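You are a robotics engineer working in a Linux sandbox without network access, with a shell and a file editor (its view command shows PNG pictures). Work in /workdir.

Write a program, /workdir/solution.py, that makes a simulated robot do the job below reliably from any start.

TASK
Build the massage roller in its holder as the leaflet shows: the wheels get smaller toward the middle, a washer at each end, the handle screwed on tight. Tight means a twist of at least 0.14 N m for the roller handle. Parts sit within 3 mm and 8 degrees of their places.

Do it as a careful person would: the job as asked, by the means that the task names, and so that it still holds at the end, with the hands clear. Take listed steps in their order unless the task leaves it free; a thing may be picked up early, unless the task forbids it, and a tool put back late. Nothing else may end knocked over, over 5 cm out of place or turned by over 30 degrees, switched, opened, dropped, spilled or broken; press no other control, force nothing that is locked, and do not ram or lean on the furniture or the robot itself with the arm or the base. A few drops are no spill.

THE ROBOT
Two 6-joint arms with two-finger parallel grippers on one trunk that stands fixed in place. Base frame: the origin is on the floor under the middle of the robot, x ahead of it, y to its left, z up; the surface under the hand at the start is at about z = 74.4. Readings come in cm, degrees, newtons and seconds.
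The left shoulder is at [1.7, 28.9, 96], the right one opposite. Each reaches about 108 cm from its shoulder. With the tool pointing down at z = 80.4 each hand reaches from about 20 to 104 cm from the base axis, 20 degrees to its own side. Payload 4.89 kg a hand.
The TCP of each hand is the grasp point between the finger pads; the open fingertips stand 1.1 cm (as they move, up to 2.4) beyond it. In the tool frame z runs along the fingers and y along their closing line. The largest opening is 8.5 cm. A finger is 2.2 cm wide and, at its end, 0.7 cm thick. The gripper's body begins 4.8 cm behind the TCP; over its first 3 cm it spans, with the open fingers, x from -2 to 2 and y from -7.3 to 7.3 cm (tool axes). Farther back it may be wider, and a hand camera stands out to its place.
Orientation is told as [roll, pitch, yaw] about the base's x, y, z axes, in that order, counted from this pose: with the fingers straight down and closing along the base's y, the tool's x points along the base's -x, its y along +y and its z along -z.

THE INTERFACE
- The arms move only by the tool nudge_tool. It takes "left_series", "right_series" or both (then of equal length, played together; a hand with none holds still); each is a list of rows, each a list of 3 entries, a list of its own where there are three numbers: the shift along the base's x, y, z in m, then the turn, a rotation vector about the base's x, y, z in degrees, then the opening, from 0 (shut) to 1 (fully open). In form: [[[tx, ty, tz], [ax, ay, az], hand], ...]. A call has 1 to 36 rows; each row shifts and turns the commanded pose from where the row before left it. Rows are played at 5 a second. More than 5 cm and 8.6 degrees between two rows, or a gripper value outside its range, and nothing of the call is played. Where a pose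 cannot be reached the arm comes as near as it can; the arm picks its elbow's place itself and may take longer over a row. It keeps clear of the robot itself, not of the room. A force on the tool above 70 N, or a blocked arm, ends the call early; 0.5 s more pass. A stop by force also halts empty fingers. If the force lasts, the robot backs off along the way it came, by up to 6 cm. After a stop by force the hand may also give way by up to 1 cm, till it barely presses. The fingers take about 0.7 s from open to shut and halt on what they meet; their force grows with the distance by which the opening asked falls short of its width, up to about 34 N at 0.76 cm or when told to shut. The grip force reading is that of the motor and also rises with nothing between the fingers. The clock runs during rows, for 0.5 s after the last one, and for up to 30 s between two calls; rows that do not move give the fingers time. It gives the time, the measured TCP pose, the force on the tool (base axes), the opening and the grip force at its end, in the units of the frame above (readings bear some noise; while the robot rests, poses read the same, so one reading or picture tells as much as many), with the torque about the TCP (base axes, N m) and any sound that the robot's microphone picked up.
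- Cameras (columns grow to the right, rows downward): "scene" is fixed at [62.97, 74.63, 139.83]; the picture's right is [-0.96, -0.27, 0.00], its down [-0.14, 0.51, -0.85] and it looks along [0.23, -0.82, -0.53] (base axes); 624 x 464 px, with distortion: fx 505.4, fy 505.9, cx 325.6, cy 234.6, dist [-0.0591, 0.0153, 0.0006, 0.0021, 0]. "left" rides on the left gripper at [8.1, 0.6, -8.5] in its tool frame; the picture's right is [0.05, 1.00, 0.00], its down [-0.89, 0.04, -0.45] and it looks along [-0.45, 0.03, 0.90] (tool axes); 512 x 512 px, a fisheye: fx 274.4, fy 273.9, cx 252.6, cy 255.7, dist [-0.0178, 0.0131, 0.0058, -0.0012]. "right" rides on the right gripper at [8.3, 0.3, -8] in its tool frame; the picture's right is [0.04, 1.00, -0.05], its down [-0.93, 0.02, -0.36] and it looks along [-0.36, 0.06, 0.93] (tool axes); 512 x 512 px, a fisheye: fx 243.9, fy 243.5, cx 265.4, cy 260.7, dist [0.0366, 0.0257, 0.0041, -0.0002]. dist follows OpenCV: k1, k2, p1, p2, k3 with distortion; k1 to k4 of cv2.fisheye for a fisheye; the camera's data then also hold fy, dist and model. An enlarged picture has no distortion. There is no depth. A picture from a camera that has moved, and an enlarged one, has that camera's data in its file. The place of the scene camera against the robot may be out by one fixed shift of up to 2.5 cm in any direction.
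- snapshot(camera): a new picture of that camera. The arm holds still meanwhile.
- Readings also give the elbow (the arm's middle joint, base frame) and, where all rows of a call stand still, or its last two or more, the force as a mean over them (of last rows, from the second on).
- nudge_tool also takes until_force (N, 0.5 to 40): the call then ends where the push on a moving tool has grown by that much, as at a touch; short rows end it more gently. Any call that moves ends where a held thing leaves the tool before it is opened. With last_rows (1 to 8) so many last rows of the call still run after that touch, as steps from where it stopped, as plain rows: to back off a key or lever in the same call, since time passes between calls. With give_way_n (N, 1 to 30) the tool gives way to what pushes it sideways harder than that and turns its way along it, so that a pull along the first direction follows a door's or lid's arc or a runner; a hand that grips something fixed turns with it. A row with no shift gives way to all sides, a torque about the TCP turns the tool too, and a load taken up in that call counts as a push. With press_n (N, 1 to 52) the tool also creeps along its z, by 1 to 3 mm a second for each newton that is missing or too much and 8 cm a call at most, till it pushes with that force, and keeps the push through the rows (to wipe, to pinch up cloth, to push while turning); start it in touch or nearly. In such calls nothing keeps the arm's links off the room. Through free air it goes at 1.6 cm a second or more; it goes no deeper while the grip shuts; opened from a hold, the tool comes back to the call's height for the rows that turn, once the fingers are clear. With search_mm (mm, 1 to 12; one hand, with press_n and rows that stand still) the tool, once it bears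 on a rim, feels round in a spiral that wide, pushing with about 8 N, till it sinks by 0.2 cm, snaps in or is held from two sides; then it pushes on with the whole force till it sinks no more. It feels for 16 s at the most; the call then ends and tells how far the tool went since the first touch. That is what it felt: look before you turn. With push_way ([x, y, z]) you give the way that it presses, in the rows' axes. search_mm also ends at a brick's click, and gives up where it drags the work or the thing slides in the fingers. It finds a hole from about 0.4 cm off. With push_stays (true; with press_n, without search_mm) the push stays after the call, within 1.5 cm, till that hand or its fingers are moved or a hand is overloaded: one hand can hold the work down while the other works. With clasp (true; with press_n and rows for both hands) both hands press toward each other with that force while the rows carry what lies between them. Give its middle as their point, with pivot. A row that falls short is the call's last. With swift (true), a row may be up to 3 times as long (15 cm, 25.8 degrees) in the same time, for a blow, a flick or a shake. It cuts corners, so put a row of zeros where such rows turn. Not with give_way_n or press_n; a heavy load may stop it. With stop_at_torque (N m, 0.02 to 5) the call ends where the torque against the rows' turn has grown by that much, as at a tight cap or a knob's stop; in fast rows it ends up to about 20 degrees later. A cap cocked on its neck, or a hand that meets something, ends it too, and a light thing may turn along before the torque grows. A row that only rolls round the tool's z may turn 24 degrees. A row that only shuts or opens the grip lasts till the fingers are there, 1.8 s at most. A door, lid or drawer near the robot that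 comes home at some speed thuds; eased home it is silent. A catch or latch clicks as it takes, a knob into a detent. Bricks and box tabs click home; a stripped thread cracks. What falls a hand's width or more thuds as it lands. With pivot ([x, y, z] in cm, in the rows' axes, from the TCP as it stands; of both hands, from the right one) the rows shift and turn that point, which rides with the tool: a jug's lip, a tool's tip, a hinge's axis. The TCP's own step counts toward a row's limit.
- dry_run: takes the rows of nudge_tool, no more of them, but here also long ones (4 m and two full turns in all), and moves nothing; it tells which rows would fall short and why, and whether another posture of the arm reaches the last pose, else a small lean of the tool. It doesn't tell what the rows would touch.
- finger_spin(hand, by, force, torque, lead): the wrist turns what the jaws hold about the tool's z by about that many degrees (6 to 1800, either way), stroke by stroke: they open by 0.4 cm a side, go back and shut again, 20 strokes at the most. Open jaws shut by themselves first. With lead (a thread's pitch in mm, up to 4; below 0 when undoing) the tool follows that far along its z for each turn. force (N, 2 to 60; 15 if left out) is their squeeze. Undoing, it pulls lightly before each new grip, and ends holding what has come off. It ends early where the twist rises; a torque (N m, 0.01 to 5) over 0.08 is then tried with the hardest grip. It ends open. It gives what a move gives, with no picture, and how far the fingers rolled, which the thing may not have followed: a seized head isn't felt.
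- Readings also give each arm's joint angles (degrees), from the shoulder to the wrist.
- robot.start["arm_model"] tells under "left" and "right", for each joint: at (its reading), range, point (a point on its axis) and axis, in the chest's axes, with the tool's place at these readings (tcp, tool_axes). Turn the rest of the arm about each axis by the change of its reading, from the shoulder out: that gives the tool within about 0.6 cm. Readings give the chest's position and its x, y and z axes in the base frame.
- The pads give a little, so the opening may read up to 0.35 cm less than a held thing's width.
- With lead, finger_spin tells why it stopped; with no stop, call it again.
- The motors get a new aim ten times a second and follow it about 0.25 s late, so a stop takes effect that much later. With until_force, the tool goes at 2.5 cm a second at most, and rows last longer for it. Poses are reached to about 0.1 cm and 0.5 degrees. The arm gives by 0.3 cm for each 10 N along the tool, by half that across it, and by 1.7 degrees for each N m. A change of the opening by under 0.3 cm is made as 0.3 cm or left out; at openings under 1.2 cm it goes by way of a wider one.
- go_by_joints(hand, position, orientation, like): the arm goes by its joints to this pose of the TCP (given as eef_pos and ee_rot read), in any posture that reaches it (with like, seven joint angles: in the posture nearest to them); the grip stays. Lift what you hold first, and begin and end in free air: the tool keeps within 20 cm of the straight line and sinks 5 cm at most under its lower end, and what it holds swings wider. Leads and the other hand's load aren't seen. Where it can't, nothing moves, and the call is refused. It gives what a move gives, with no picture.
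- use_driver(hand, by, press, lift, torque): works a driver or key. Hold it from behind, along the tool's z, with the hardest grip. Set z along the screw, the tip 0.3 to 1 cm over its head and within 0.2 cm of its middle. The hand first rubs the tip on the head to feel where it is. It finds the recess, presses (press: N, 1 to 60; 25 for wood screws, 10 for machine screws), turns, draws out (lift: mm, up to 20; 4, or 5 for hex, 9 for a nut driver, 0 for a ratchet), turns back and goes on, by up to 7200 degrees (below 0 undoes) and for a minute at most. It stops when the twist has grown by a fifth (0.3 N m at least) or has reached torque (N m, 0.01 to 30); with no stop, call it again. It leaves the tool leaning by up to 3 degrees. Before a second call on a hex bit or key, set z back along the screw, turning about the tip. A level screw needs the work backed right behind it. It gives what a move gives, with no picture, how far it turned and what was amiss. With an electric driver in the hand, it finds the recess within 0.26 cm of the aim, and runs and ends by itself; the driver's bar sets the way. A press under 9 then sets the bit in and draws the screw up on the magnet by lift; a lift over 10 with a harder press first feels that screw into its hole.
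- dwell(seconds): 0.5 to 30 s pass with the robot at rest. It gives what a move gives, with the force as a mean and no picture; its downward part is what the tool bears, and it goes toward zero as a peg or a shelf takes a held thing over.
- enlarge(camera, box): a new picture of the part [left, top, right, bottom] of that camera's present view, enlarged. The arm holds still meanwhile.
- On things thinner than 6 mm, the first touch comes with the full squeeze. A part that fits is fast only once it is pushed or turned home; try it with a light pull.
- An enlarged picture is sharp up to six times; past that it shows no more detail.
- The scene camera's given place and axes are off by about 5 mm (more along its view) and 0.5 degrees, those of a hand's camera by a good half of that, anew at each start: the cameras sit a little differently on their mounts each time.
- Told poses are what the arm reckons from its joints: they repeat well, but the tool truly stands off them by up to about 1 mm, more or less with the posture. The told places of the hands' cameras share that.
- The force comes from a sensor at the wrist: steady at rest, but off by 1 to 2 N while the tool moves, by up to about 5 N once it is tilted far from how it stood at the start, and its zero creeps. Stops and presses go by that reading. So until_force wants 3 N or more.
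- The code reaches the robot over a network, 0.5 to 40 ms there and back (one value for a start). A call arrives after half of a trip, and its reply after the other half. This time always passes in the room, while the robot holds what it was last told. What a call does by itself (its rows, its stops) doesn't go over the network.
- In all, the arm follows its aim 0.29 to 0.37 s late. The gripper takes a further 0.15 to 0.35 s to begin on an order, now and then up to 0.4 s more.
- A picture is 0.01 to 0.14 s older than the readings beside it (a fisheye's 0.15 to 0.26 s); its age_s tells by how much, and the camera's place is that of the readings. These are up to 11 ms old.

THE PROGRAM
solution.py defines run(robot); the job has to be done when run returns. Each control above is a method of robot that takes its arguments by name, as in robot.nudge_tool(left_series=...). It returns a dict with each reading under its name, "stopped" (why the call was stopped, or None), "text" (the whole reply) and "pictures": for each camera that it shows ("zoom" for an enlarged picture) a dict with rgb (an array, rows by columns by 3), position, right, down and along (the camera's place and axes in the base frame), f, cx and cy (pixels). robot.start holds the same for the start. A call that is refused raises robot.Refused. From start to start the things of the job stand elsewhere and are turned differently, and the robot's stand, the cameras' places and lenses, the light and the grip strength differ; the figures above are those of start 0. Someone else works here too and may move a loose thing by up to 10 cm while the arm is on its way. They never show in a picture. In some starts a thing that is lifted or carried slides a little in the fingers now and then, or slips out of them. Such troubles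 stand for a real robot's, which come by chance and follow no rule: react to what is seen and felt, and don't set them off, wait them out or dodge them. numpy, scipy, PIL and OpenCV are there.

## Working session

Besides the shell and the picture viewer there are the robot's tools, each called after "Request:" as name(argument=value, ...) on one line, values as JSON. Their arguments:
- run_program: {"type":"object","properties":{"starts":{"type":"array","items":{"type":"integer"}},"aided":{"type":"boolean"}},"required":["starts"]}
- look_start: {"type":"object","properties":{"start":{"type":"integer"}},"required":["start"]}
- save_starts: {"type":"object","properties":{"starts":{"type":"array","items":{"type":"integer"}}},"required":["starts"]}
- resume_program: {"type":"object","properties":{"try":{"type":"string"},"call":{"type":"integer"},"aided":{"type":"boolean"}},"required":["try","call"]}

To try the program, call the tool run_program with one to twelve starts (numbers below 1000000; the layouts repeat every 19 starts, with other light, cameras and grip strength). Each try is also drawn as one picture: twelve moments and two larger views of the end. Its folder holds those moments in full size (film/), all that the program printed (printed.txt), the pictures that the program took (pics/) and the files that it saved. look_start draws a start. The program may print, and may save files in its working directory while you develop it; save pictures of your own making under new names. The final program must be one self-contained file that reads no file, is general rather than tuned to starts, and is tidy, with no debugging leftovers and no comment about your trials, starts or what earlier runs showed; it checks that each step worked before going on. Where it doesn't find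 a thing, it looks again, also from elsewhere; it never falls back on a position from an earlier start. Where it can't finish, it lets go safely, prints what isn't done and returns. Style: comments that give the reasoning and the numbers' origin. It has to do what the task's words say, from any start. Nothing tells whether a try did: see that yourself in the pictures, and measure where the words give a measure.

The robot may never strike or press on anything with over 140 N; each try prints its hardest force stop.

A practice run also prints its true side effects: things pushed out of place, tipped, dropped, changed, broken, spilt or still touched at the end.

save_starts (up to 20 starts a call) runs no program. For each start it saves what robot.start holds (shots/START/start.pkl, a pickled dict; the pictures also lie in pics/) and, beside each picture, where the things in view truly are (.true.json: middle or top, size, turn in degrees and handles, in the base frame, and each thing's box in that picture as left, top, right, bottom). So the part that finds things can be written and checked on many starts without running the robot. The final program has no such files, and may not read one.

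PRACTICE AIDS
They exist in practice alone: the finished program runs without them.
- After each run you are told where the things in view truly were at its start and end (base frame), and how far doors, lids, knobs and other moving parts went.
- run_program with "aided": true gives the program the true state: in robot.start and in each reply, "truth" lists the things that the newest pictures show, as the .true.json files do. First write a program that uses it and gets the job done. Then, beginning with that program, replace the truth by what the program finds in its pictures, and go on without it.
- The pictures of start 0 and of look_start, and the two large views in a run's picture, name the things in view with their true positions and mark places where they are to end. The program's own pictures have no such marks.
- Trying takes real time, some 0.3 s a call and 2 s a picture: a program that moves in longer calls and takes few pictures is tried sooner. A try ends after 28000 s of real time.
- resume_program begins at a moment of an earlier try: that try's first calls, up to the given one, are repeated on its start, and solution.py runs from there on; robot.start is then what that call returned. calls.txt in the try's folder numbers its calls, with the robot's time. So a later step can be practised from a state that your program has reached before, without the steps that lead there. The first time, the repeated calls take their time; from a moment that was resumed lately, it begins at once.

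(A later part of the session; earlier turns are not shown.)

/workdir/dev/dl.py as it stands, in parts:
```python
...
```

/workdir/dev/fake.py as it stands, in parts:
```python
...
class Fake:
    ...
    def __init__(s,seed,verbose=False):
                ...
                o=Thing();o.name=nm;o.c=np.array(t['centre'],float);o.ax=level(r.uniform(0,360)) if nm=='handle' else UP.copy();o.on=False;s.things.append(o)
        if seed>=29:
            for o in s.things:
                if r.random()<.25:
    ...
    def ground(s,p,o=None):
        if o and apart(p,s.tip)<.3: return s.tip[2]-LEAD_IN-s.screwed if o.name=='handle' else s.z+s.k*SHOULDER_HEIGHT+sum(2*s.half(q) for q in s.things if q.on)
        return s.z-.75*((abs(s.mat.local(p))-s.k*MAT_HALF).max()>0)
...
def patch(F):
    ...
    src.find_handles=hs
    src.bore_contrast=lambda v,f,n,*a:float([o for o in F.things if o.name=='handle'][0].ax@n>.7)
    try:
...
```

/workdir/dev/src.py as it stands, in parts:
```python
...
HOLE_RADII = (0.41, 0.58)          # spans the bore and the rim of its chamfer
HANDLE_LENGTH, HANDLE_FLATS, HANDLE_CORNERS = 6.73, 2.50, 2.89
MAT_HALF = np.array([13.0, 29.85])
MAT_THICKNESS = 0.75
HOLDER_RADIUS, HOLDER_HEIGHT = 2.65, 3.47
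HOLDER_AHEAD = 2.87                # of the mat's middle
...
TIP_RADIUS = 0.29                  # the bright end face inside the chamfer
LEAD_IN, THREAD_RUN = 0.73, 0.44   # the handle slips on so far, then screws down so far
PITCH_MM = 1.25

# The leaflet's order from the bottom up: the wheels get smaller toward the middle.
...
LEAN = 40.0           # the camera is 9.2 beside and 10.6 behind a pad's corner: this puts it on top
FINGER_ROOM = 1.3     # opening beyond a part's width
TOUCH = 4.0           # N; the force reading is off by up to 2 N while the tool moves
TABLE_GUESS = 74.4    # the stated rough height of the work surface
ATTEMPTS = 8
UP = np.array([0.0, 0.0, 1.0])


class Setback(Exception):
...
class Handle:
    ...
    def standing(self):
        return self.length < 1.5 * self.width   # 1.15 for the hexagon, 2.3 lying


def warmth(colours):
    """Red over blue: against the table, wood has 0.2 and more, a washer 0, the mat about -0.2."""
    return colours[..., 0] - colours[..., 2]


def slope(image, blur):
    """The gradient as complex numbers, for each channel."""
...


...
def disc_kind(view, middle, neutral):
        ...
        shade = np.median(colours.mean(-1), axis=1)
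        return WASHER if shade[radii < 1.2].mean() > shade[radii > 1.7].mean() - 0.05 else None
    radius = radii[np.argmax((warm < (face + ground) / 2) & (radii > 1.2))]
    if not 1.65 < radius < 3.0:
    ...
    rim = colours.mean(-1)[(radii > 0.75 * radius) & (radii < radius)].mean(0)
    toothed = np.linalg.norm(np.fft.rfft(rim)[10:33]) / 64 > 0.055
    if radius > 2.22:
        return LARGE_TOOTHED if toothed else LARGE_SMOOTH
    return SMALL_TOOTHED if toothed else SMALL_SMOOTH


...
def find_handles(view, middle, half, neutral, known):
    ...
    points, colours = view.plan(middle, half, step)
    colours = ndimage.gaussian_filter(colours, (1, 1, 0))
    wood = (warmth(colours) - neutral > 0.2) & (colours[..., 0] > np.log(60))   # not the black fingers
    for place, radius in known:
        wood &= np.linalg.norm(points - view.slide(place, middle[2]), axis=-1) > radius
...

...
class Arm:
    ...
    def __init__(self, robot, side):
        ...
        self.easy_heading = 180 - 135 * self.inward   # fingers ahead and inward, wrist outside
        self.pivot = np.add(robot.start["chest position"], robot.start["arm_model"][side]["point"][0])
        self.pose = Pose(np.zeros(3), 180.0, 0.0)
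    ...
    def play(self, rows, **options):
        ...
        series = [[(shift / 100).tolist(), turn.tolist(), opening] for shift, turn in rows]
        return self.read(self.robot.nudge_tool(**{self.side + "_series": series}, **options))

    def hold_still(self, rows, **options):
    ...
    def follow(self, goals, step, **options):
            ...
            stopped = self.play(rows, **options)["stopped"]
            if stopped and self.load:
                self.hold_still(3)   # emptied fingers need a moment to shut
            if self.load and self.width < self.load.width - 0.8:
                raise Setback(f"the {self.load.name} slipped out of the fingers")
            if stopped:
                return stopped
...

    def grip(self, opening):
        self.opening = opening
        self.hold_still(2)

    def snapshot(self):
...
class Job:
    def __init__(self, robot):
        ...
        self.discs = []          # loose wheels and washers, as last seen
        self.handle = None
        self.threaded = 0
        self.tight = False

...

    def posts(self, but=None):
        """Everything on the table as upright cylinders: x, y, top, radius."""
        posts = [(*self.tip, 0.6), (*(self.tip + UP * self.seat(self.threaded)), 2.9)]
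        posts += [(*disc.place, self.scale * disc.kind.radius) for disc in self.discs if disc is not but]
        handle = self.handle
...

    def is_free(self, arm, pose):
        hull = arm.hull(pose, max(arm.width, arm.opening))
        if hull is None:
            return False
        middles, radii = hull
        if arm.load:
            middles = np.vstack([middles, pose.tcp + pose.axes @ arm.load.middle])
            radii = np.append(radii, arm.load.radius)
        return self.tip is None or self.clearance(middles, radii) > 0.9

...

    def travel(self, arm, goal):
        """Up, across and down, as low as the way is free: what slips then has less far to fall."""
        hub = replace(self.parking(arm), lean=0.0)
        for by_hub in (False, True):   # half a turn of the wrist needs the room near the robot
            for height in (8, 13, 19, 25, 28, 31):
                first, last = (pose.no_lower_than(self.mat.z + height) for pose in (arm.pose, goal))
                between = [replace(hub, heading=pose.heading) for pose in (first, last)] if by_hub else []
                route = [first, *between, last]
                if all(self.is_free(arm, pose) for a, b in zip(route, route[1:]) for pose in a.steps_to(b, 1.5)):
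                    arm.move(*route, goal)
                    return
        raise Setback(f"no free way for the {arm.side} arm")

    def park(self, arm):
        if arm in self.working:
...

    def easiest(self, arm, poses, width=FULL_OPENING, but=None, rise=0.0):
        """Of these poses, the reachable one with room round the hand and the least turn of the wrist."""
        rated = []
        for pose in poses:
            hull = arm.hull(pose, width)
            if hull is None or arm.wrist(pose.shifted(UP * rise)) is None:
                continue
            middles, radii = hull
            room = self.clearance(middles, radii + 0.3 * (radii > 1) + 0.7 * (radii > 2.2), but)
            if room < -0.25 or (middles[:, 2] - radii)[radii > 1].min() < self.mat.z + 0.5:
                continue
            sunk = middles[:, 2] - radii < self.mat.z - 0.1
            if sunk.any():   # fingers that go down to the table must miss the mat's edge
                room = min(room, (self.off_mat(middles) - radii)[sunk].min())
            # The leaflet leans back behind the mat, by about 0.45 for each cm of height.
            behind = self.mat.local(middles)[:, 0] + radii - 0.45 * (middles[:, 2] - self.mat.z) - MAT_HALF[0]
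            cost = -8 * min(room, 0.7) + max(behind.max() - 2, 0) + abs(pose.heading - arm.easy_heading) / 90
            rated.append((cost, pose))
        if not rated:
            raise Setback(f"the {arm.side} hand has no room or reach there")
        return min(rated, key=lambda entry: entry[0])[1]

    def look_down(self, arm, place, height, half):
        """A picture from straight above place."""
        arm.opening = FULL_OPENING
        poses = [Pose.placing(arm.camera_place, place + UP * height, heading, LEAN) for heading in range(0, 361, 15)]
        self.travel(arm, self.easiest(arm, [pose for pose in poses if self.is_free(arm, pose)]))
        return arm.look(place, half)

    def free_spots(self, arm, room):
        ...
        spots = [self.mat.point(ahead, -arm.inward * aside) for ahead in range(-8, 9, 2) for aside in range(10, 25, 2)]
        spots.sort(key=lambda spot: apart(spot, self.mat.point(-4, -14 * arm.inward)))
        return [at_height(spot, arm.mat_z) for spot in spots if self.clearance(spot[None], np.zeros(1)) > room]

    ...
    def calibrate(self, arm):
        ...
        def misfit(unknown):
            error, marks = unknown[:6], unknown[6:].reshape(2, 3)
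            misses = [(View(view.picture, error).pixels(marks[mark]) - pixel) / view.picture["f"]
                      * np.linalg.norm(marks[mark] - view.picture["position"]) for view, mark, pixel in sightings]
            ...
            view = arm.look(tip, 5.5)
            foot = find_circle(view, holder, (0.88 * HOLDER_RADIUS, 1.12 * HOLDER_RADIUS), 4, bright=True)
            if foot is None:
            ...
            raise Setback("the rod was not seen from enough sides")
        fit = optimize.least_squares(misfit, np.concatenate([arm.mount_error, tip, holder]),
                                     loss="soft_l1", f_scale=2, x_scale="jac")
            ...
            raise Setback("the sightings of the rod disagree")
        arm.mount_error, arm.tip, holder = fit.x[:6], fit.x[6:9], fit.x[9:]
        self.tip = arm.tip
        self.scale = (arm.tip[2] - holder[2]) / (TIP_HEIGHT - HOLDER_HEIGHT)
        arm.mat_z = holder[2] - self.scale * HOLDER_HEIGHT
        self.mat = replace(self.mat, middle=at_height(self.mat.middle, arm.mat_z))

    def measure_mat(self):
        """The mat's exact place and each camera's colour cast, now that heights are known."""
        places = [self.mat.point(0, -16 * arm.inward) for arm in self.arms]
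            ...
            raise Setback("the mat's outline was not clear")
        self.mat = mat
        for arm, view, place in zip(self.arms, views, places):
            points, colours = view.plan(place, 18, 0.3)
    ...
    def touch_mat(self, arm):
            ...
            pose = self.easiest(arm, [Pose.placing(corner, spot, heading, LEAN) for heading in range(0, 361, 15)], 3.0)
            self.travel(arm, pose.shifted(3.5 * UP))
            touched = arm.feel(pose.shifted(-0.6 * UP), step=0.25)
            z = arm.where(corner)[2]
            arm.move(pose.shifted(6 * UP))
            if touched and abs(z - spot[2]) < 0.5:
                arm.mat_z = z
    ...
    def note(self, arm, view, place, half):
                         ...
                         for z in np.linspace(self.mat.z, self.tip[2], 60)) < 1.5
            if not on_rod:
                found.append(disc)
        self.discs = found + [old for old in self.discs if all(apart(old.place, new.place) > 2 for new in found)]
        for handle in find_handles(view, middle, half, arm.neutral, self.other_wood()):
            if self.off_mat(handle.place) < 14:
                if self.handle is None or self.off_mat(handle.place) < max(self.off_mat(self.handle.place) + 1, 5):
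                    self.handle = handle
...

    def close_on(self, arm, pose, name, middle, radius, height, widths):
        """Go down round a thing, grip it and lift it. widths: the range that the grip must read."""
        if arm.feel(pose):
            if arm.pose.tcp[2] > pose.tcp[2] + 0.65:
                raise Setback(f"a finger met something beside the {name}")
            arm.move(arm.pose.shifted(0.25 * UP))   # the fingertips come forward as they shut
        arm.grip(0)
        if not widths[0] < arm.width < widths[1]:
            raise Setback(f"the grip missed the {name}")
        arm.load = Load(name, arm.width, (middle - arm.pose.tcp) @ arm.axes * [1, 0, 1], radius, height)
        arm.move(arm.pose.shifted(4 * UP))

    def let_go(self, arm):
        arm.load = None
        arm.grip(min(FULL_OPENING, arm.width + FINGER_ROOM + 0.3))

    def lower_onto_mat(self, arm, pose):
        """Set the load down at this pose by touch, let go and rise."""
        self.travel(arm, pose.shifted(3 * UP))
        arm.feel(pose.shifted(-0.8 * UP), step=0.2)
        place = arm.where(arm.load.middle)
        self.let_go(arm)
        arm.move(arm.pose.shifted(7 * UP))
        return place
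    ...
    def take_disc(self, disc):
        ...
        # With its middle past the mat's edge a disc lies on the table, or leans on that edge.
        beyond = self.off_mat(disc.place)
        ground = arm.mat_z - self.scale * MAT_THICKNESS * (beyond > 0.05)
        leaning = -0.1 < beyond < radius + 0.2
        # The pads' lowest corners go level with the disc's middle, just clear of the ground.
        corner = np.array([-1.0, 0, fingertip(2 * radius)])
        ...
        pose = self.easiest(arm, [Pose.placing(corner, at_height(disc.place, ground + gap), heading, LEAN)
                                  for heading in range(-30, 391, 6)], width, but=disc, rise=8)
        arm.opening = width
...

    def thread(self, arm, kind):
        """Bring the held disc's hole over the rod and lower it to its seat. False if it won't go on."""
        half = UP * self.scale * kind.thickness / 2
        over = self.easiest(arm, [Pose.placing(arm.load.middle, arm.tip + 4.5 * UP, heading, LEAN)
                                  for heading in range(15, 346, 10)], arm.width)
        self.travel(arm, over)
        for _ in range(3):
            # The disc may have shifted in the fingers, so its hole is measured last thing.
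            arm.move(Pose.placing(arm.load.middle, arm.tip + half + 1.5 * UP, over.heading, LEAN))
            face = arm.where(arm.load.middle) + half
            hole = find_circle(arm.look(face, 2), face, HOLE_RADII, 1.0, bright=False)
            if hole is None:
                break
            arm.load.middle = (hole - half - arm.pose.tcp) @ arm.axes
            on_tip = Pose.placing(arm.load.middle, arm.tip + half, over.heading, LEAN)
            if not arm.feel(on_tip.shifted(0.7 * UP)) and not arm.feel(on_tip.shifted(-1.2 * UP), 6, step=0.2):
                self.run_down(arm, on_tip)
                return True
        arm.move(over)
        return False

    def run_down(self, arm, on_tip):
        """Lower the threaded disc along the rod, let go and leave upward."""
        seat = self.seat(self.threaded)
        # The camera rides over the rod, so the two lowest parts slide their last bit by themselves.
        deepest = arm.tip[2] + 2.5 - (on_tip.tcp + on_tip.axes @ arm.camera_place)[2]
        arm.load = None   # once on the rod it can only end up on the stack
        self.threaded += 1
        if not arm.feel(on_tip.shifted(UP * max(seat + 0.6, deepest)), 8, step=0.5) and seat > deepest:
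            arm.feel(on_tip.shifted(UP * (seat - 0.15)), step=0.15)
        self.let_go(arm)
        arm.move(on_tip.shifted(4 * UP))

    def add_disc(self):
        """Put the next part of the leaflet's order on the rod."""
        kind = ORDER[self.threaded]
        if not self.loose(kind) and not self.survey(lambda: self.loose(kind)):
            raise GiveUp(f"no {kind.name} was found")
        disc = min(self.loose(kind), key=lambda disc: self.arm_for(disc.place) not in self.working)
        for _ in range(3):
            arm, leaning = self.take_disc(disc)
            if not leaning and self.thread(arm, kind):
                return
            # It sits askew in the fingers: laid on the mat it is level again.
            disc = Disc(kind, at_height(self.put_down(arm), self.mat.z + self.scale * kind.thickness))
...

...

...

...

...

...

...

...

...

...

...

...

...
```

View /workdir/dev/m.png

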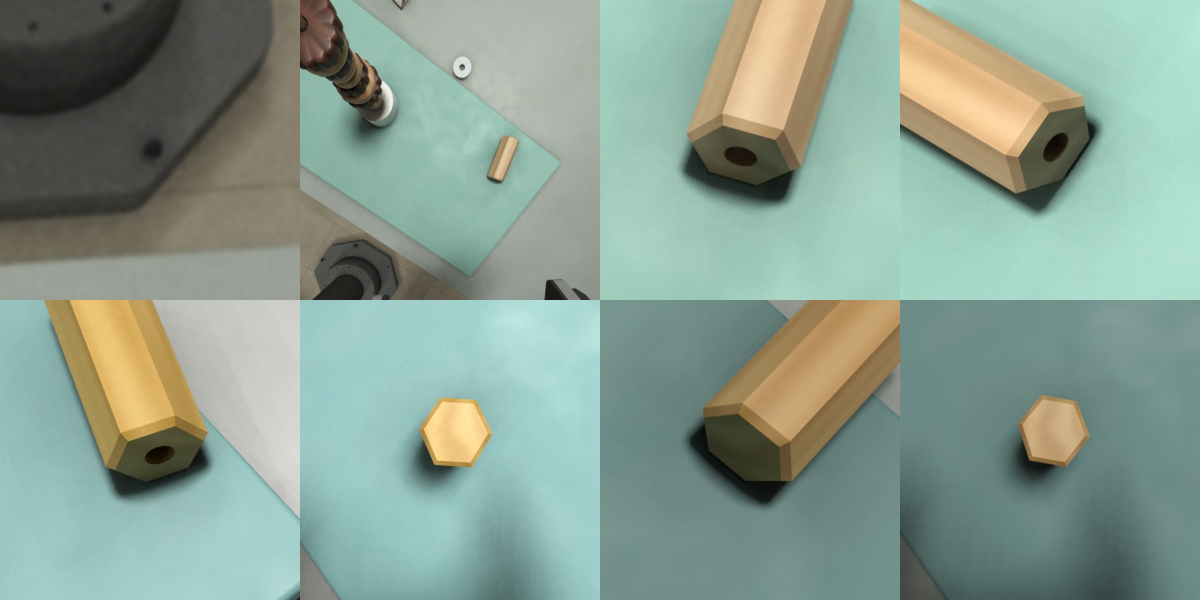

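```bash
cd /workdir && cp dev/src.py dev/src_v1.py && cat > dev/ed.py <<'E'
import re
P='/workdir/dev/src.py'
s=open(P).read()
def rep(a,b):
    global s
    assert s.count(a)==1,(s.count(a),a)
    s=s.replace(a,b)
def fn(name,new):
    """replace a whole def (top-level or method)"""
    global s
    m=list(re.finditer(r'^( *)def '+name+r'\(.*\n(?:(?:\1 +.*)?\n)*',s,re.M));assert len(m)==1,(name,len(m));m=m[0]
    old=m.group(0);tail=old[len(old.rstrip('\n')):]
    s=s[:m.start()]+(new.strip('\n')+tail if new else '')+s[m.end():]
def save(): open(P,'w').write(s);open('/workdir/solution.py','w').write(s+open('/workdir/dev/wrap.py').read())
E
cd dev && python - <<'E'
from ed import *
fn('plan','''
    def plan(self, middle, half, step, plane=LEVEL):
        """The square about middle in this plane, as if seen face on: points and colours."""
        ticks = np.arange(-round(half / step), round(half / step) + 1) * step
        points = middle + np.stack(np.meshgrid(ticks, ticks, indexing="ij"), -1) @ plane
        return points, self.colours(points)
''')
rep('UP = np.array([0.0, 0.0, 1.0])\n','UP = np.array([0.0, 0.0, 1.0])\nLEVEL = np.eye(3)[:2]\n')
fn('find_circle','''
def find_circle(view, guess, radii, search, bright, plane=LEVEL):
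    """Middle of the most complete circle near guess that is brighter (or darker) inside, or None."""
    step = radii[1] / 40
    sign = -1 if bright else 1
    points, colours = view.plan(guess, search + 1.15 * radii[1], step, plane)
    field = sign * slope(colours, 1.2).mean(-1)
    field /= abs(field) + 0.01   # faint and strong edges count alike, the grain does not
    tried = np.arange(radii[0], radii[1], step)
    votes = np.array([ring_votes(field, radius / step, 1) for radius in tried])
    votes[:, np.linalg.norm(points - guess, axis=-1) > search] = 0
    k, i, j = np.unravel_index(votes.argmax(), votes.shape)
    DEBUG.append((votes[k, i, j], tried[k]))
    if votes[k, i, j] < 0.4:     # stray edges reach about 0.25
        return None
    # Refine on the steepest place along each of 72 spokes.
    spokes = level(np.arange(0, 360, 5))[:, :2]
    along = tried[k] + np.arange(-16, 17) * step / 4
    profile = view.colours(points[i, j] + along[:, None, None] * (spokes @ plane)).mean(-1)
    edge = along[(sign * ndimage.gaussian_filter1d(np.exp(profile), 4, 0, 1, mode="nearest")).argmax(0)]
    fit = optimize.least_squares(lambda p: spokes @ p[:2] + p[2] - edge, [0, 0, tried[k]],
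                                 loss="cauchy", f_scale=step)
    return points[i, j] + fit.x[:2] @ plane
''')
rep('ATTEMPTS = 8\n','ATTEMPTS = 8\nDEBUG = []\n')
save()
E
cat > t5.py <<'E'
from sh import *
from src import *
import src,glob,os,re
np.set_printoptions(precision=2,suppress=True,linewidth=200,legacy='1.25')
V={};Z=[]
for run in sorted(sum((glob.glob('/workdir/runs/'+a+'*') for a in sys.argv[1:]),[])):
    S=shots(os.path.basename(run));touch=dict(re.findall(r"touch_mat \('(\w+)', (?:np.float64\()?([\d.]+)",open(run+'/log.txt').read()));C={}
    ax=[t for s in S for t in s['truth'] if 'axle' in t['name']][0];tip=at_height(ax['centre'],ax['foot_top_z'][1]);nb=0
    for s in S:
        v=View(s['pic'],s['err']);w=s['w']
        if 'calibrate' in w:
            f=find_circle(v,at_height(tip,ax['foot_top_z'][0]+3.07),(.88*HOLDER_RADIUS,1.12*HOLDER_RADIUS),1,True);V.setdefault('holder',[]).append(DEBUG[-1])
            t=find_circle(v,tip,(.8*TIP_RADIUS,1.2*TIP_RADIUS),.8,True);V.setdefault('tip',[]).append(DEBUG[-1])
            if t is not None and f is not None: C.setdefault(s['side'],[]).extend([(v,0,v.pixels(t)),(v,1,v.pixels(f))])
        elif w.endswith(('take_disc/look','thread/look')):
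            t=min((t for t in s['truth'] if 'roller' not in t['name']),key=lambda t:np.linalg.norm(t['centre']-s['tcp']));c=at_height(t['centre'],t['foot_top_z'][1])
            find_circle(v,c,HOLE_RADII,.5,False);V.setdefault(w[-11:-5]+('W' if 'washer' in t['name'] else 'T' if 'toothed' in t['name'] else 'S'),[]).append(DEBUG[-1])
            find_circle(v,c+level(s['n']*37.)*2,HOLE_RADII,.6,False);V.setdefault('false',[]).append(DEBUG[-1])
        elif 'bored_end' in w and nb<4:
            nb+=1;t=[t for t in s['truth'] if 'handle' in t['name']][0]
            a=float(re.findall(r'axis=([-\d.]+)',open(run+'/log.txt').read().split('\n%d enl'%s['n'])[0])[-1])
            if level(a)@(s['pic']['position']-np.array(t['centre']))<0: a+=180
            find_circle(v,t['centre']+3.35*level(a),(.33,.52),1.2,False,np.array([level(a+90),UP]));print('bore',run[-8:],s['n'],np.array(DEBUG[-1]))
    for side,sg in C.items():
        if side not in touch: continue
        mz=float(touch[side]);o=[]
        for H in(3.47,3.2):
            def misfit(u):
                marks=[u[6:9],at_height(u[9:],mz+(u[8]-mz)*H/TIP_HEIGHT)]
                m=[(View(v.picture,u[:6]).pixels(marks[k])-p)/v.picture['f']*np.linalg.norm(marks[k]-v.picture['position']) for v,k,p in sg]
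                return np.concatenate([np.ravel(m)/.02,u[:3]/.3,u[3:6]/.005])
            f=optimize.least_squares(misfit,np.r_[np.zeros(6),tip,tip[:2]],loss='soft_l1',f_scale=2,x_scale='jac');o+=[*(f.x[6:9]-tip),abs(f.fun[:-6]).max(),np.hypot(*f.fun[:2])*.02]
        Z.append(o+[len(sg)])
for k,v in V.items(): print(k,len(v),*np.percentile(v,[0,10,50,90,100],axis=0).T)
print(np.mean(Z,0),np.std(Z,0),np.abs(Z).max(0),sep='\n')
E
python t5.py 011 012
```

```text
bore 1_start8 250 [0.41 0.51]
bore 2_start0 257 [0.95 0.41]
bore _start11 266 [0.95 0.4 ]
bore _start11 284 [0.95 0.4 ]
bore _start11 304 [0.48 0.33]
bore _start11 324 [0.95 0.4 ]
bore _start18 285 [0.94 0.42]
bore _start18 303 [0.94 0.43]
bore _start18 323 [0.38 0.34]
bore _start18 343 [0.93 0.43]
holder 110 [0.72 0.8  0.87 0.93 0.94] [2.78 2.78 2.85 2.93 2.93]
tip 110 [0.84 0.88 0.91 0.93 0.94] [0.28 0.29 0.29 0.31 0.32]
e_discW 9 [0.91 0.92 0.94 0.95 0.95] [0.42 0.42 0.42 0.45 0.45]
false 83 [0.13 0.19 0.32 0.49 0.53] [0.41 0.41 0.42 0.5  0.57]
threadW 8 [0.87 0.87 0.91 0.96 0.97] [0.41 0.41 0.48 0.52 0.54]
e_discT 17 [0.88 0.94 0.95 0.96 0.96] [0.51 0.51 0.51 0.54 0.54]
threadT 16 [0.95 0.95 0.96 0.96 0.96] [0.51 0.51 0.51 0.53 0.54]
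e_discS 17 [0.9  0.9  0.93 0.94 0.95] [0.41 0.42 0.44 0.45 0.51]
threadS 16 [0.87 0.88 0.89 0.91 0.93] [0.41 0.43 0.51 0.52 0.54]
[ 0.    0.02 -0.01  1.08  0.01  0.01  0.02 -0.03  1.08  0.01 10.  ]
[0.05 0.05 0.08 0.43 0.01 0.05 0.05 0.08 0.4  0.01 0.  ]
[ 0.11  0.14  0.16  2.29  0.03  0.11  0.14  0.14  1.94  0.03 10.  ]
```

```bash
cd /workdir/dev && python - <<'E'
from ed import *
rep('DEBUG = []\n','')
rep('''    DEBUG.append((votes[k, i, j], tried[k]))
    if votes[k, i, j] < 0.4:     # stray edges reach about 0.25
''','''    if votes[k, i, j] < 0.62:    # a whole circle has about 0.9, stray edges up to 0.5
''')
rep('HOLDER_RADIUS, HOLDER_HEIGHT = 2.65, 3.47','HOLDER_RADIUS, HOLDER_HEIGHT = 2.85, 3.47')
rep('''LEAD_IN, THREAD_RUN = 0.73, 0.44   # the handle slips on so far, then screws down so far
PITCH_MM = 1.25
''','''LEAD_IN = 0.73                     # the handle slips on so far before its thread takes
PITCH_MM, THREAD_TURNS = 1.25, 3.5
''')
rep('''HANDLE_LENGTH, HANDLE_FLATS, HANDLE_CORNERS = 6.73, 2.50, 2.89
''','''HANDLE_LENGTH, HANDLE_FLATS, HANDLE_CORNERS = 6.73, 2.50, 2.89
BORE_RADII = (0.34, 0.50)          # spans the bore, which is in one end of the handle only
''')
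rep('''FINGER_ROOM = 1.3     # opening beyond a part's width
''','''FINGER_ROOM = 0.9     # opening beyond a disc's width; its place is known to about 0.1
HANDLE_OPENING = HANDLE_CORNERS + 1.8
PAD = np.array([0.0, 0.0, 1.4])   # tool frame: between the pads, 1 short of the shut fingertips
''')
rep('''        return WASHER if shade[radii < 1.2].mean() > shade[radii > 1.7].mean() - 0.05 else None
''','''        white = shade[radii < 1.2].mean() > max(shade[radii > 1.7].mean() - 0.05, np.log(100))
        return WASHER if white else None
''')
rep('''    toothed = np.linalg.norm(np.fft.rfft(rim)[10:33]) / 64 > 0.055
    if radius > 2.22:
        return LARGE_TOOTHED if toothed else LARGE_SMOOTH
    return SMALL_TOOTHED if toothed else SMALL_SMOOTH
''','''    toothed = np.linalg.norm(np.fft.rfft(rim)[10:33]) / 64 > 0.055   # 0.08 and more; smooth under 0.04
    kinds = (LARGE_TOOTHED, SMALL_TOOTHED) if toothed else (LARGE_SMOOTH, SMALL_SMOOTH)
    return min(kinds, key=lambda kind: abs(0.96 * kind.radius - radius))   # rounded rims read small
''')
fn('bore_contrast','''
def has_bore(view, face, plane):
    return find_circle(view, face, BORE_RADII, 1.2, bright=False, plane=plane) is not None
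''')
rep('''def slope(image, blur):''','''def is_wood(colours, neutral):
    return (warmth(colours) - neutral > 0.2) & (colours[..., 0] > np.log(60))   # not the black fingers


def slope(image, blur):''')
rep('''    colours = ndimage.gaussian_filter(colours, (1, 1, 0))
    wood = (warmth(colours) - neutral > 0.2) & (colours[..., 0] > np.log(60))   # not the black fingers
''','''    wood = is_wood(ndimage.gaussian_filter(colours, (1, 1, 0)), neutral)
''')
rep('''            if stopped and self.load:
                self.hold_still(3)   # emptied fingers need a moment to shut
            if self.load and self.width < self.load.width - 0.8:
                raise Setback(f"the {self.load.name} slipped out of the fingers")
''','')
rep('''        return self.read(self.robot.nudge_tool(**{self.side + "_series": series}, **options))
''','''        reply = self.read(self.robot.nudge_tool(**{self.side + "_series": series}, **options))
        if self.load and ("left the tool" in (reply["stopped"] or "") or self.width < self.load.width - 0.8):
            name, self.load = self.load.name, None
            raise Setback(f"the {name} slipped out of the fingers")
        return reply
''')
rep('''    def grip(self, opening):
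        self.opening = opening
        self.hold_still(2)
''','''    def land(self, pose, above, below):
        """Go down to a touch that is expected near pose: briskly at first, gently in this range."""
        if self.pose.tcp[2] > pose.tcp[2] + above + 0.3 and self.feel(pose.shifted(above * UP), 6, step=0.5):
            return True
        return self.feel(pose.shifted(-below * UP), step=0.15)

    def grip(self, opening):
        self.opening = opening
        self.hold_still(2)

    def let_go(self):
        self.load = None
        self.grip(min(FULL_OPENING, self.width + 1.6))
''')
rep('''        self.threaded = 0
''','''        self.threaded = 0        # parts known to be on the rod
        self.in_doubt = False    # whether the next part may be on it as well
''')
rep('''        posts = [(*self.tip, 0.6), (*(self.tip + UP * self.seat(self.threaded)), 2.9)]
''','''        vague = 1.0 * all(arm.tip is None for arm in self.arms)   # till the rod has been measured
        stack = self.tip + UP * self.seat(self.threaded + self.in_doubt)
        posts = [(*self.tip, 0.6 + vague), (*stack, HOLDER_RADIUS + vague)]
''')
rep('''    def is_free(self, arm, pose):''','''    def behind(self, middles, radii):
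        """How far these balls stand out toward the leaflet, which leans back behind the mat."""
        slant = 0.45 * (middles[:, 2] - self.mat.z)
        return float((self.mat.local(middles)[:, 0] + radii - slant).max() - MAT_HALF[0])

    def is_free(self, arm, pose):''')
rep('''        middles, radii = hull
        if arm.load:
''','''        middles, radii = hull
        if self.behind(middles, radii) > max(3, self.behind(pose.tcp[None], 6)):   # only the fingers may
            return False
        if arm.load:
''')
rep("return self.tip is None or self.clearance(middles, radii) > 0.9","return self.clearance(middles, radii) > 0.9")
fn('travel','''
    def travel(self, arm, goal):
        """Up, across and down, as low as the way is free: what slips then has less far to fall."""
        hub = self.mat.point(-5, -24 * arm.inward) + 28 * UP
        for by_hub in (False, True):   # half a turn of the wrist needs an upright hand, well in reach
            for height in (8, 13, 19, 25, 28, 31):
                first, last = (pose.no_lower_than(self.mat.z + height) for pose in (arm.pose, goal))
                between = [Pose(hub, np.clip(pose.heading, 70, 290), 0.0) for pose in (first, last) if by_hub]
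                route = [first, *between, last]
                if all(self.is_free(arm, pose) for a, b in zip(route, route[1:]) for pose in a.steps_to(b, 1.5)):
                    arm.move(*route, goal)
                    return
        raise Setback(f"no free way for the {arm.side} arm")
''')
fn('easiest','''
    def easiest(self, arm, poses, width=FULL_OPENING, but=None, rise=0.0):
        """Of these poses, the reachable one with room round the hand and the least turn of the wrist."""
        usual = arm.pose.heading if arm.load else arm.easy_heading
        rated = []
        for pose in poses:
            hull = arm.hull(pose, width)
            if hull is None or not self.is_free(arm, pose.shifted(UP * rise), width):
                continue
            middles, radii = hull
            bulky = radii > 1   # all but the fingers' ends; they are less exact and get more margin
            room = self.clearance(middles, radii + 0.3 * bulky + 0.7 * (radii > 2.2), but)
            if room < -0.25 or (middles[:, 2] - radii)[bulky].min() < self.mat.z + 0.5:
                continue
            sunk = middles[:, 2] - radii < self.mat.z - 0.1
            if sunk.any():   # fingers that go down to the table should miss the mat's edge
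                gaps = np.hypot(self.off_mat(middles).clip(0), (middles[:, 2] - self.mat.z).clip(0))
                room = min(room, (gaps + self.off_mat(middles).clip(max=0) - radii)[sunk].min())
            # A millimetre of room is worth a turn of 70 degrees, till there are 6.
            cost = -8 * min(room, 0.6) + max(self.behind(*hull) - 2, 0) + abs(pose.heading - usual) / 90
            rated.append((cost, pose))
        if not rated:
            raise Setback(f"the {arm.side} hand has no room or reach there")
        return min(rated, key=lambda entry: entry[0])[1]
''')
rep('''    def is_free(self, arm, pose):
        hull = arm.hull(pose, max(arm.width, arm.opening))''','''    def is_free(self, arm, pose, width=None):
        hull = arm.hull(pose, width or arm.opening or arm.width)''')
rep('''        self.travel(arm, self.easiest(arm, [pose for pose in poses if self.is_free(arm, pose)]))
        return arm.look(place, half)''','''        self.travel(arm, self.easiest(arm, poses))
        return arm.look(place, half)''')
rep("self.mat.point(-4, -14 * arm.inward)))","self.mat.point(-7, -11 * arm.inward)))")
rep('''            error, marks = unknown[:6], unknown[6:].reshape(2, 3)
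''','''            error, rise = unknown[:6], unknown[8] - arm.mat_z
            marks = [unknown[6:9], at_height(unknown[9:], arm.mat_z + rise * HOLDER_HEIGHT / TIP_HEIGHT)]
''')
rep("np.concatenate([arm.mount_error, tip, holder])","np.concatenate([arm.mount_error, tip, holder[:2]])")
rep("(0.88 * HOLDER_RADIUS, 1.12 * HOLDER_RADIUS)","(0.9 * HOLDER_RADIUS, 1.1 * HOLDER_RADIUS)")
rep('''        arm.mount_error, arm.tip, holder = fit.x[:6], fit.x[6:9], fit.x[9:]
        self.tip = arm.tip
        self.scale = (arm.tip[2] - holder[2]) / (TIP_HEIGHT - HOLDER_HEIGHT)
        arm.mat_z = holder[2] - self.scale * HOLDER_HEIGHT
        self.mat = replace(self.mat, middle=at_height(self.mat.middle, arm.mat_z))
''','''        arm.mount_error = fit.x[:6]
        self.tip = arm.tip = fit.x[6:9]
        self.scale = np.mean([each.tip[2] - each.mat_z for each in self.arms if each.tip is not None]) / TIP_HEIGHT
''')
rep('''        """The mat's exact place and each camera's colour cast, now that heights are known."""''','''        """The mat's place, each camera's colour cast, and where the parts lie."""''')
rep('''        self.mat = mat
''','''        self.mat, self.discs, self.handle = mat, [], None
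''')
fn('touch_mat','''
    def touch_mat(self):
        """The mat's height by touch: a washer leaves the fingers only a millimetre or two to spare."""
        width = 2.0
        corner = np.array([-1.1, 0, fingertip(width)])
        for arm in self.arms:
            self.call(arm).opening = width
            poses = [Pose.placing(corner, spot, arm.easy_heading + arm.inward * turn, LEAN)
                     for spot in self.free_spots(arm, 2.0) for turn in (0, 30, 60)]
            pose = self.easiest(arm, poses, width + 2, rise=5)
            self.travel(arm, pose.shifted(5 * UP))
            if not arm.land(pose, 1.5, 2.5):
                raise Setback("the mat was not felt where it was seen")
            arm.mat_z = arm.where(corner)[2]
            arm.move(pose.shifted(6 * UP))
        heights = [arm.mat_z for arm in self.arms]
        if np.ptp(heights) > 0.4:   # half a washer
            raise Setback("a finger came down on something that lies on the mat")
        self.mat = replace(self.mat, middle=at_height(self.mat.middle, np.mean(heights)))
        self.tip = self.mat.point(HOLDER_AHEAD, 0) + UP * TIP_HEIGHT
''')
rep("return [at_height(spot, arm.mat_z) for spot in spots if","return [spot for spot in spots if")
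rep('''            if not on_rod:
                found.append(disc)
        self.discs = found + [old for old in self.discs if all(apart(old.place, new.place) > 2 for new in found)]
        for handle in find_handles(view, middle, half, arm.neutral, self.other_wood()):
            if self.off_mat(handle.place) < 14:
''','''            if self.on_table(disc.place) and not on_rod:
                found.append(disc)
        self.discs = found + [old for old in self.discs if all(
            apart(old.place, new.place) > 0.8 * (old.kind.radius + new.kind.radius) for new in found)]
        for handle in find_handles(view, middle, half, arm.neutral, self.other_wood()):
            if self.on_table(handle.place):
''')
rep('''    def posts(self, but=None):''','''    def on_table(self, place):
        """The table ends about 5 before the mat; what shows beyond that lies on the floor."""
        return self.mat.local(place)[0] > -MAT_HALF[0] - 5 and self.off_mat(place) < 20

    def posts(self, but=None):''')
fn('close_on','''
    def close_on(self, arm, pose, name, middle, radius, height, widths):
        """Go down round a thing, grip it and lift it. widths: the range that the grip must read."""
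        if arm.feel(pose):
            if arm.pose.tcp[2] > pose.tcp[2] + 0.65:
                raise Setback(f"a finger met something beside the {name}")
            arm.move(arm.pose.shifted(0.15 * UP))   # the fingertips come forward as they shut
        arm.grip(0)
        if not widths[0] < arm.width < widths[1]:
            arm.let_go()
            raise Setback(f"the grip missed the {name}")
        arm.load = Load(name, arm.width, (middle - arm.pose.tcp) @ arm.axes * [1, 0, 1], radius, height)
        arm.move(arm.pose.shifted(4 * UP))
''')
rep('''    def let_go(self, arm):
        arm.load = None
        arm.grip(min(FULL_OPENING, arm.width + FINGER_ROOM + 0.3))

''','')
rep('''        self.travel(arm, pose.shifted(3 * UP))
        arm.feel(pose.shifted(-0.8 * UP), step=0.2)
        place = arm.where(arm.load.middle)
        self.let_go(arm)
''','''        self.travel(arm, pose.shifted(3.5 * UP))
        arm.land(pose, 1.0, 1.5)
        place = arm.where(arm.load.middle)
        arm.let_go()
''')
rep('''        beyond = self.off_mat(disc.place)
        ground = arm.mat_z - self.scale * MAT_THICKNESS * (beyond > 0.05)
        leaning = -0.1 < beyond < radius + 0.2
''','''        beyond = self.off_mat(disc.place)
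        ground = arm.mat_z - self.scale * MAT_THICKNESS * np.interp(beyond, [0, 0.8 * radius], [0, 1])
        leaning = -0.1 < beyond < radius + 0.2
''')
rep("for heading in range(-30, 391, 6)], width, but=disc, rise=8)","for heading in range(-30, 391, 6)], width, but=disc, rise=6)")
fn('thread','''
    def thread(self, arm, kind):
        """Bring the held disc's hole over the rod and lower it to its seat. False if it won't go on."""
        half = UP * self.scale * kind.thickness / 2
        over = self.easiest(arm, [Pose.placing(arm.load.middle, arm.tip + 4.5 * UP, heading, LEAN)
                                  for heading in range(-15, 376, 10)], arm.width)
        self.in_doubt = True   # should it slip now, it may fall onto the rod or beside it
        self.travel(arm, over)
        for _ in range(3):
            # The disc may have shifted in the fingers, so its hole is measured last thing.
            arm.move(Pose.placing(arm.load.middle, arm.tip + half + 1.5 * UP, over.heading, LEAN))
            face = arm.where(arm.load.middle) + half
            hole = find_circle(arm.look(face, 2), face, HOLE_RADII, 1.0, bright=False)
            if hole is None:
                break
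            arm.load.middle = (hole - half - arm.pose.tcp) @ arm.axes
            on_tip = Pose.placing(arm.load.middle, arm.tip + half, over.heading, LEAN)
            if not arm.feel(on_tip.shifted(0.7 * UP)) and not arm.feel(on_tip.shifted(-1.0 * UP), 6, step=0.2):
                self.run_down(arm, on_tip)
                return True
        arm.move(over)
        self.in_doubt = False
        return False
''')
fn('run_down','''
    def run_down(self, arm, on_tip):
        """Lower the threaded disc along the rod, let go and leave upward."""
        seated = on_tip.shifted(UP * self.seat(self.threaded))
        # The camera rides over the rod, so the lowest parts slide their last bit by themselves.
        short = arm.tip[2] + 3.0 - (seated.tcp + seated.axes @ arm.camera_place)[2]
        if arm.land(seated.shifted(UP * max(short, 0)), 0.6, 0.5) and abs(arm.pose.tcp[2] - seated.tcp[2]) < 0.35:
            self.threaded += 1
            self.in_doubt = False
        arm.let_go()
        arm.move(on_tip.shifted(4 * UP))

    def check_stack(self):
        """Feel the stack's height, with a fingertip on either side of the rod, and count the next part."""
        arm = self.call(min(self.arms, key=lambda arm: arm not in self.working))
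        arm.opening = 1.6
        corner = np.array([-1.1, 0, fingertip(arm.opening)])
        # At this lean the camera passes beside the rod.
        on_tip = self.easiest(arm, [Pose.placing(corner, arm.tip, heading, 60.0) for heading in range(15, 346, 10)],
                              width=4.0, rise=4)
        self.travel(arm, on_tip.shifted(4 * UP))
        arm.land(on_tip.shifted(UP * self.seat(self.threaded + 1)), 0.6, 2.0)
        felt = arm.where(corner)[2] - arm.tip[2]
        arm.move(on_tip.shifted(4 * UP))
        count = min(self.threaded, self.threaded + 1, key=lambda count: abs(self.seat(count) - felt))
        if abs(self.seat(count) - felt) > 0.4:
            raise Setback("the stack is not as high as it should be")
        self.in_doubt = False
        if count == self.threaded:
            raise Setback(f"the {ORDER[count].name} is not on the rod")
        self.threaded = count
''')
fn('add_disc','''
    def fetch_disc(self, kind):
        if not self.loose(kind) and not self.survey(lambda: self.loose(kind)):
            raise GiveUp(f"no {kind.name} was found")
        # One of the arm that is out already, unless that one has just failed.
        disc = min(self.loose(kind), key=lambda disc: (sum(apart(disc.place, place) < 1 for place in self.tried),
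                                                       self.arm_for(disc.place) not in self.working))
        self.tried.append(disc.place)
        for _ in range(3):
            arm, leaning = self.take_disc(disc)
            if not leaning and self.thread(arm, kind):
                return
            # It sits askew in the fingers: laid on the mat it is level again.
            disc = Disc(kind, at_height(self.put_down(arm), self.mat.z + self.scale * kind.thickness))
            self.discs.append(disc)
            if not leaning:
                self.calibrate(arm)   # or else the rod has shifted in its holder
        raise Setback(f"the {kind.name} does not go on the rod")

    def add_disc(self):
        """Put the next part of the leaflet's order on the rod."""
        if not self.in_doubt:
            self.fetch_disc(ORDER[self.threaded])
        if self.in_doubt:
            self.check_stack()
''')
rep('''        self.handle = None
        self.threaded = 0''','''        self.tried = []          # places from which a disc was to be taken
        self.handle = None
        self.missed_rod = False  # the handle has come down beside the rod's tip before
        self.threaded = 0''')
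fn('bored_end','''
    def bored_end(self, arm, middle):
        """The direction in which the lying handle's bore opens, from a slanting look at one end."""
        axis = self.handle.axis
        # The camera stands off the end and faces it, so that the fingers are out of the way.
        poses = [Pose.placing(arm.camera_place, middle + 16 * level(end) + 24 * UP, heading, lean)
                 for end in (axis, axis + 180) for lean in (LEAN, 20.0) for heading in range(0, 361, 15)
                 if level(end) @ level(heading) < -0.55]
        arm.opening = FULL_OPENING
        self.travel(arm, self.easiest(arm, poses))
        end = axis + 180 * (level(axis) @ level(arm.pose.heading) > 0)
        face = middle + level(end) * self.scale * HANDLE_LENGTH / 2
        view = self.still_there(arm, [middle + along * level(end) for along in (-2.3, 0, 2.3)])
        return end if has_bore(view, face, np.array([level(end + 90), UP])) else end + 180

    def still_there(self, arm, points):
        """A picture of the handle that shows wood at these points of its axis."""
        view = arm.look(np.mean(points, axis=0), 5)
        if not is_wood(view.colours(np.array([points])), arm.neutral).all():
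            raise Setback("the handle has been moved")
        return view
''')
fn('take_handle','''
    def take_handle(self, arm, pose, middle, way):
        """Grip the handle, whose axis runs this way through middle."""
        height = self.scale * (HANDLE_LENGTH if way[2] else HANDLE_FLATS) / 2
        arm.opening = HANDLE_OPENING
        self.travel(arm, pose.shifted(UP * (3 + height)))
        self.still_there(arm, [middle + along * way for along in (-2.3, 0, 2.3)])
        self.handle = None
        self.close_on(arm, pose, "handle", middle, 3.6, height,
                      (self.scale * HANDLE_FLATS - 0.3, self.scale * HANDLE_CORNERS + 0.2))

    def set_handle_down(self, arm, heading, lean, standing):
        """Upright, it goes near the rod, where both arms reach it; lying, it needs room to be tipped."""
        arm.load.height = self.scale * (HANDLE_LENGTH if standing else HANDLE_FLATS) / 2
        poses = [Pose.placing(arm.load.middle, spot + UP * arm.load.height, heading, lean)
                 for spot in self.free_spots(arm, 11 if standing else 18)[:12]]
        place = self.lower_onto_mat(arm, self.easiest(arm, poses, HANDLE_OPENING, rise=7))
        self.handle = Handle(place, HANDLE_CORNERS if standing else HANDLE_LENGTH, HANDLE_CORNERS, heading, 0.0)
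''')
fn('stand_handle','''
    def stand_handle(self, arm):
        """Stand the lying handle on its bored end, or else lay it where that can be done."""
        handle = self.handle
        beyond = self.off_mat(handle.place)
        middle = handle.place - UP * MAT_THICKNESS * np.interp(beyond, [0, 3], [0, 1])
        bore = self.bored_end(arm, middle)
        # Taken near its closed end with the camera's side 20 degrees low, and tipped by a quarter
        # turn, it stands upright with the hand still clear of the mat.
        pose = Pose.placing(PAD, middle - 1.2 * level(bore) + 0.2 * UP, (bore + 180) % 360, -20.0)
        hull = arm.hull(pose, HANDLE_OPENING)
        if (abs(pose.heading - arm.inward_heading) < 100 and beyond < -1 and hull and self.behind(*hull) < 3
                and self.clearance(*hull, but=handle) > 1.2 and self.is_free(arm, pose.shifted(6 * UP))):
            self.take_handle(arm, pose, middle, level(bore))
            self.set_handle_down(arm, arm.inward_heading, 70.0, standing=True)
            return
        poses = [Pose.placing(PAD, middle + 0.35 * UP, bore + 180 * half_turns, lean)
                 for lean in (0.0, 20.0, LEAN) for half_turns in range(-4, 4)]
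        # A little askew does as well, where the wrist's stop is in the way: the fingers square it up.
        poses = [replace(pose, heading=pose.heading + slack) for pose in poses
                 for slack in ([-9, 9] if arm.wrist(pose) is None else [0])]
        pose = self.easiest(arm, poses, HANDLE_OPENING, but=handle, rise=6)
        self.take_handle(arm, pose, middle, level(bore))
        heading = (arm.inward_heading + 180 * (level(bore) @ level(pose.heading) > 0)) % 360
        self.set_handle_down(arm, heading, pose.lean, standing=False)

    def lay_handle(self, arm):
        """Tip a handle that stands on its closed end back onto its side."""
        middle = self.handle.place - UP * self.scale * HANDLE_LENGTH / 2
        poses = [Pose.placing(PAD, middle + 1.2 * UP, heading, 70.0) for heading in self.handle.headings(30)]
        self.take_handle(arm, self.easiest(arm, poses, HANDLE_OPENING, but=self.handle, rise=8), middle, UP)
        self.set_handle_down(arm, arm.inward_heading, -20.0, standing=False)
''')
rep('''        return self.length < 1.5 * self.width   # 1.15 for the hexagon, 2.3 lying
''','''        return self.length < 1.5 * self.width   # 1.15 for the hexagon, 2.3 lying

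    def headings(self, turn):
        """Headings that close on the standing handle's flats (turn 0) or corners (turn 30)."""
        return (self.corner + turn) % 60 + np.arange(0, 360, 60)
''')
rep('''        self.pivot = np.add(''','''        self.inward_heading = 180 - 80 * self.inward  # fingers inward: the wrist stays high at any lean
        self.pivot = np.add(''')
fn('mount_handle','''
    def mount_handle(self, arm):
        """Take the standing handle from above by two flats and set its bore on the rod."""
        handle, length = self.handle, self.scale * HANDLE_LENGTH
        depth = 2.7   # of the TCP under the handle's top: the fingertips end 1.6 above its foot
        # Near heading 180 the wrist has room for the strokes either way.
        poses = [Pose(handle.place - depth * UP, heading, 0.0) for heading in handle.headings(0)
                 if abs(heading - 180) < 65]
        pose = self.easiest(arm, poses, HANDLE_OPENING, but=handle, rise=8)
        self.take_handle(arm, pose, handle.place - UP * length / 2, UP)
        on_tip = replace(pose, tcp=arm.tip + UP * (length - depth))
        # It may have slid in the fingers. A touch beside the bore tells where its end face is.
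        beside = on_tip.shifted(0.72 * level(pose.heading + 90))
        self.travel(arm, beside.shifted(1.5 * UP))
        if not arm.feel(beside.shifted(-1.0 * UP), step=0.15):
            raise Setback("the handle did not meet the rod")
        on_tip = replace(on_tip, tcp=at_height(arm.tip, arm.pose.tcp[2]))
        arm.move(arm.pose.shifted(0.6 * UP))
        arm.move(on_tip.shifted(0.6 * UP))
        arm.feel(on_tip.shifted(-(LEAD_IN + 0.4) * UP), step=0.15)
        entered = on_tip.tcp[2] - 0.55 * LEAD_IN
        # A fresh grip cures a slide. If it misses again the aim is off, and it has to feel its way.
        if arm.pose.tcp[2] > entered and self.missed_rod:
            arm.hold_still(3, press_n=6, search_mm=4)
        if arm.pose.tcp[2] > entered:
            self.missed_rod = True
            raise Setback("the handle's bore did not find the rod")
''')
fn('screw_handle','''
    def spin(self, arm, by, **options):
        reply = arm.read(self.robot.finger_spin(hand=arm.side, by=by, lead=PITCH_MM * np.sign(by), **options))
        arm.opening = arm.width
        return reply

    def holds_twist(self, arm):
        """Try the handle with a small turn in a hard grip, and read the twist at rest."""
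        arm.grip(0)
        slack = arm.twist
        arm.play([(np.zeros(3), -2 * UP)] * 4 + [(np.zeros(3), np.zeros(3))] * 4)
        twist = arm.twist - slack
        arm.let_go()
        return twist > TWIST_PROVED

    def screw_handle(self, arm):
        """Spin the handle down till it is tight."""
        load, arm.load, turns = arm.load, None, 0.0
        for _ in range(5):
            reply = self.spin(arm, 1800, torque=TWIST_ASKED)
            turns += reply["fingers rolled"] / 360
            if reply["stopped"] and self.holds_twist(arm):
                break
        else:
            self.leave_handle(arm)
            raise GiveUp("the handle does not tighten")
        if turns < THREAD_TURNS / 2:
            self.spin(arm, -360 * (turns + 1))
            arm.grip(0)
            arm.load = load
            raise Setback("the handle jammed on the thread")
        self.tight = True
        self.leave_handle(arm)
''')
fn('add_handle','''
    def add_handle(self):
        builder = min(self.arms, key=lambda arm: apart(arm.pivot, self.tip))   # the other is too far off
        for _ in range(6):
            if self.handle is None and not self.survey(lambda: self.handle):
                raise GiveUp("the handle was not found")
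            in_reach = builder.wrist(Pose(at_height(self.handle.place, self.mat.z + 13), 180.0, 0.0)) is not None
            arm = self.call(builder if self.handle.standing and in_reach else self.arm_for(self.handle.place))
            view = self.see_handle(arm)
            if not self.handle.standing:
                self.stand_handle(arm)
            elif arm is not builder or has_bore(view, self.handle.place, LEVEL):
                self.lay_handle(self.call(self.arm_for(self.handle.place)))
            else:
                self.mount_handle(arm)
                self.screw_handle(arm)
                return
        raise Setback("the handle could not be stood up")
''')
fn('clear_hands','''
    def clear_hands(self):
        """Put down whatever is held and lift the hands out from among the parts."""
        for arm in self.working:
            if apart(arm.pose.tcp, self.tip) < 3:   # at the rod the only way out is up
                if not arm.load:
                    arm.let_go()
                arm.move(arm.pose.shifted(2.5 * UP).no_lower_than(self.tip[2] + 6))
            if arm.load:
                self.put_down(arm)
            arm.move(arm.pose.no_lower_than(self.mat.z + 10))
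''')
fn('persist','''
    def persist(self, step, *args):
        """Do a step; after a setback, clear the hands, look round and try it again."""
        for attempt in range(ATTEMPTS):
            try:
                if attempt and self.mat:
                    self.clear_hands()
                    self.survey(lambda: True)
                return step(*args)
            except Setback as setback:
                print(f"Trying again: {setback}.")
        raise GiveUp("a step failed again and again")
''')
fn('build','''
    def build(self):
        for step in (self.find_mat, self.measure_mat, self.touch_mat):
            self.persist(step)
        for arm in reversed(self.arms):
            self.persist(self.calibrate, arm)
        self.persist(self.measure_mat)   # exactly, now that heights and cameras are known
        while self.threaded < len(ORDER):
            self.persist(self.add_disc)
        self.persist(self.add_handle)
''')
w=open('wrap.py').read()
w=w.replace("_trace(globals(),'bore_contrast',lambda r,*a:round(r,2))\n","_trace(Arm,'land',lambda r,a,p,*k:(r,round(a.pose.tcp[2]-p.tcp[2],2)))\n").replace("lambda r,j,a:(a.side,round(a.mat_z,2))","lambda r,j:[round(a.mat_z,2) for a in j.arms]")
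open('wrap.py','w').write(w)
save()
f=open('fake.py').read()
f=f.replace("src.bore_contrast=lambda v,f,n,*a:float([o for o in F.things if o.name=='handle'][0].ax@n>.7)","src.has_bore=lambda v,f,p:[o for o in F.things if o.name=='handle'][0].ax@np.cross(*p)>.7\n    src.is_wood=lambda c,n:np.ones(3,bool)")
f=f.replace("        if seed>=29:\n","        if seed>=29 and seed%7==0:\n            o=[o for o in s.things if o.name=='handle'][0];o.ax=UP*r.choice([-1,1]);s.settle(o)\n        if seed>=29:\n")
f=f.replace("        if o and apart(p,s.tip)<.3: return s.tip[2]-LEAD_IN-s.screwed if o.name=='handle' else","        if o and o.name=='handle' and .3<apart(p,s.tip)<1: return s.tip[2]\n        if apart(p,s.tip)<.3: return s.tip[2]-LEAD_IN-s.screwed if o and o.name=='handle' else")
open('fake.py','w').write(f)
E
export OMP_NUM_THREADS=1; time python fake.py 0 150
```

```text
(63, 'Trying again: the right hand has no room or reach there. x2', 386)
(98, 'Trying again: the right hand has no room or reach there. x3', 429)
(103, 'FAIL Trying again: the right hand has no room or reach there. x8; Stopped: a step failed again and again. x1', 404)
(112, 'Trying again: the right hand has no room or reach there. x2', 385)
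119 runs 1 fail; calls [309. 337. 429.] cpu 2.0413095951080322
real	1m28.129s
user	2m44.005s
sys	0m0.306s
```

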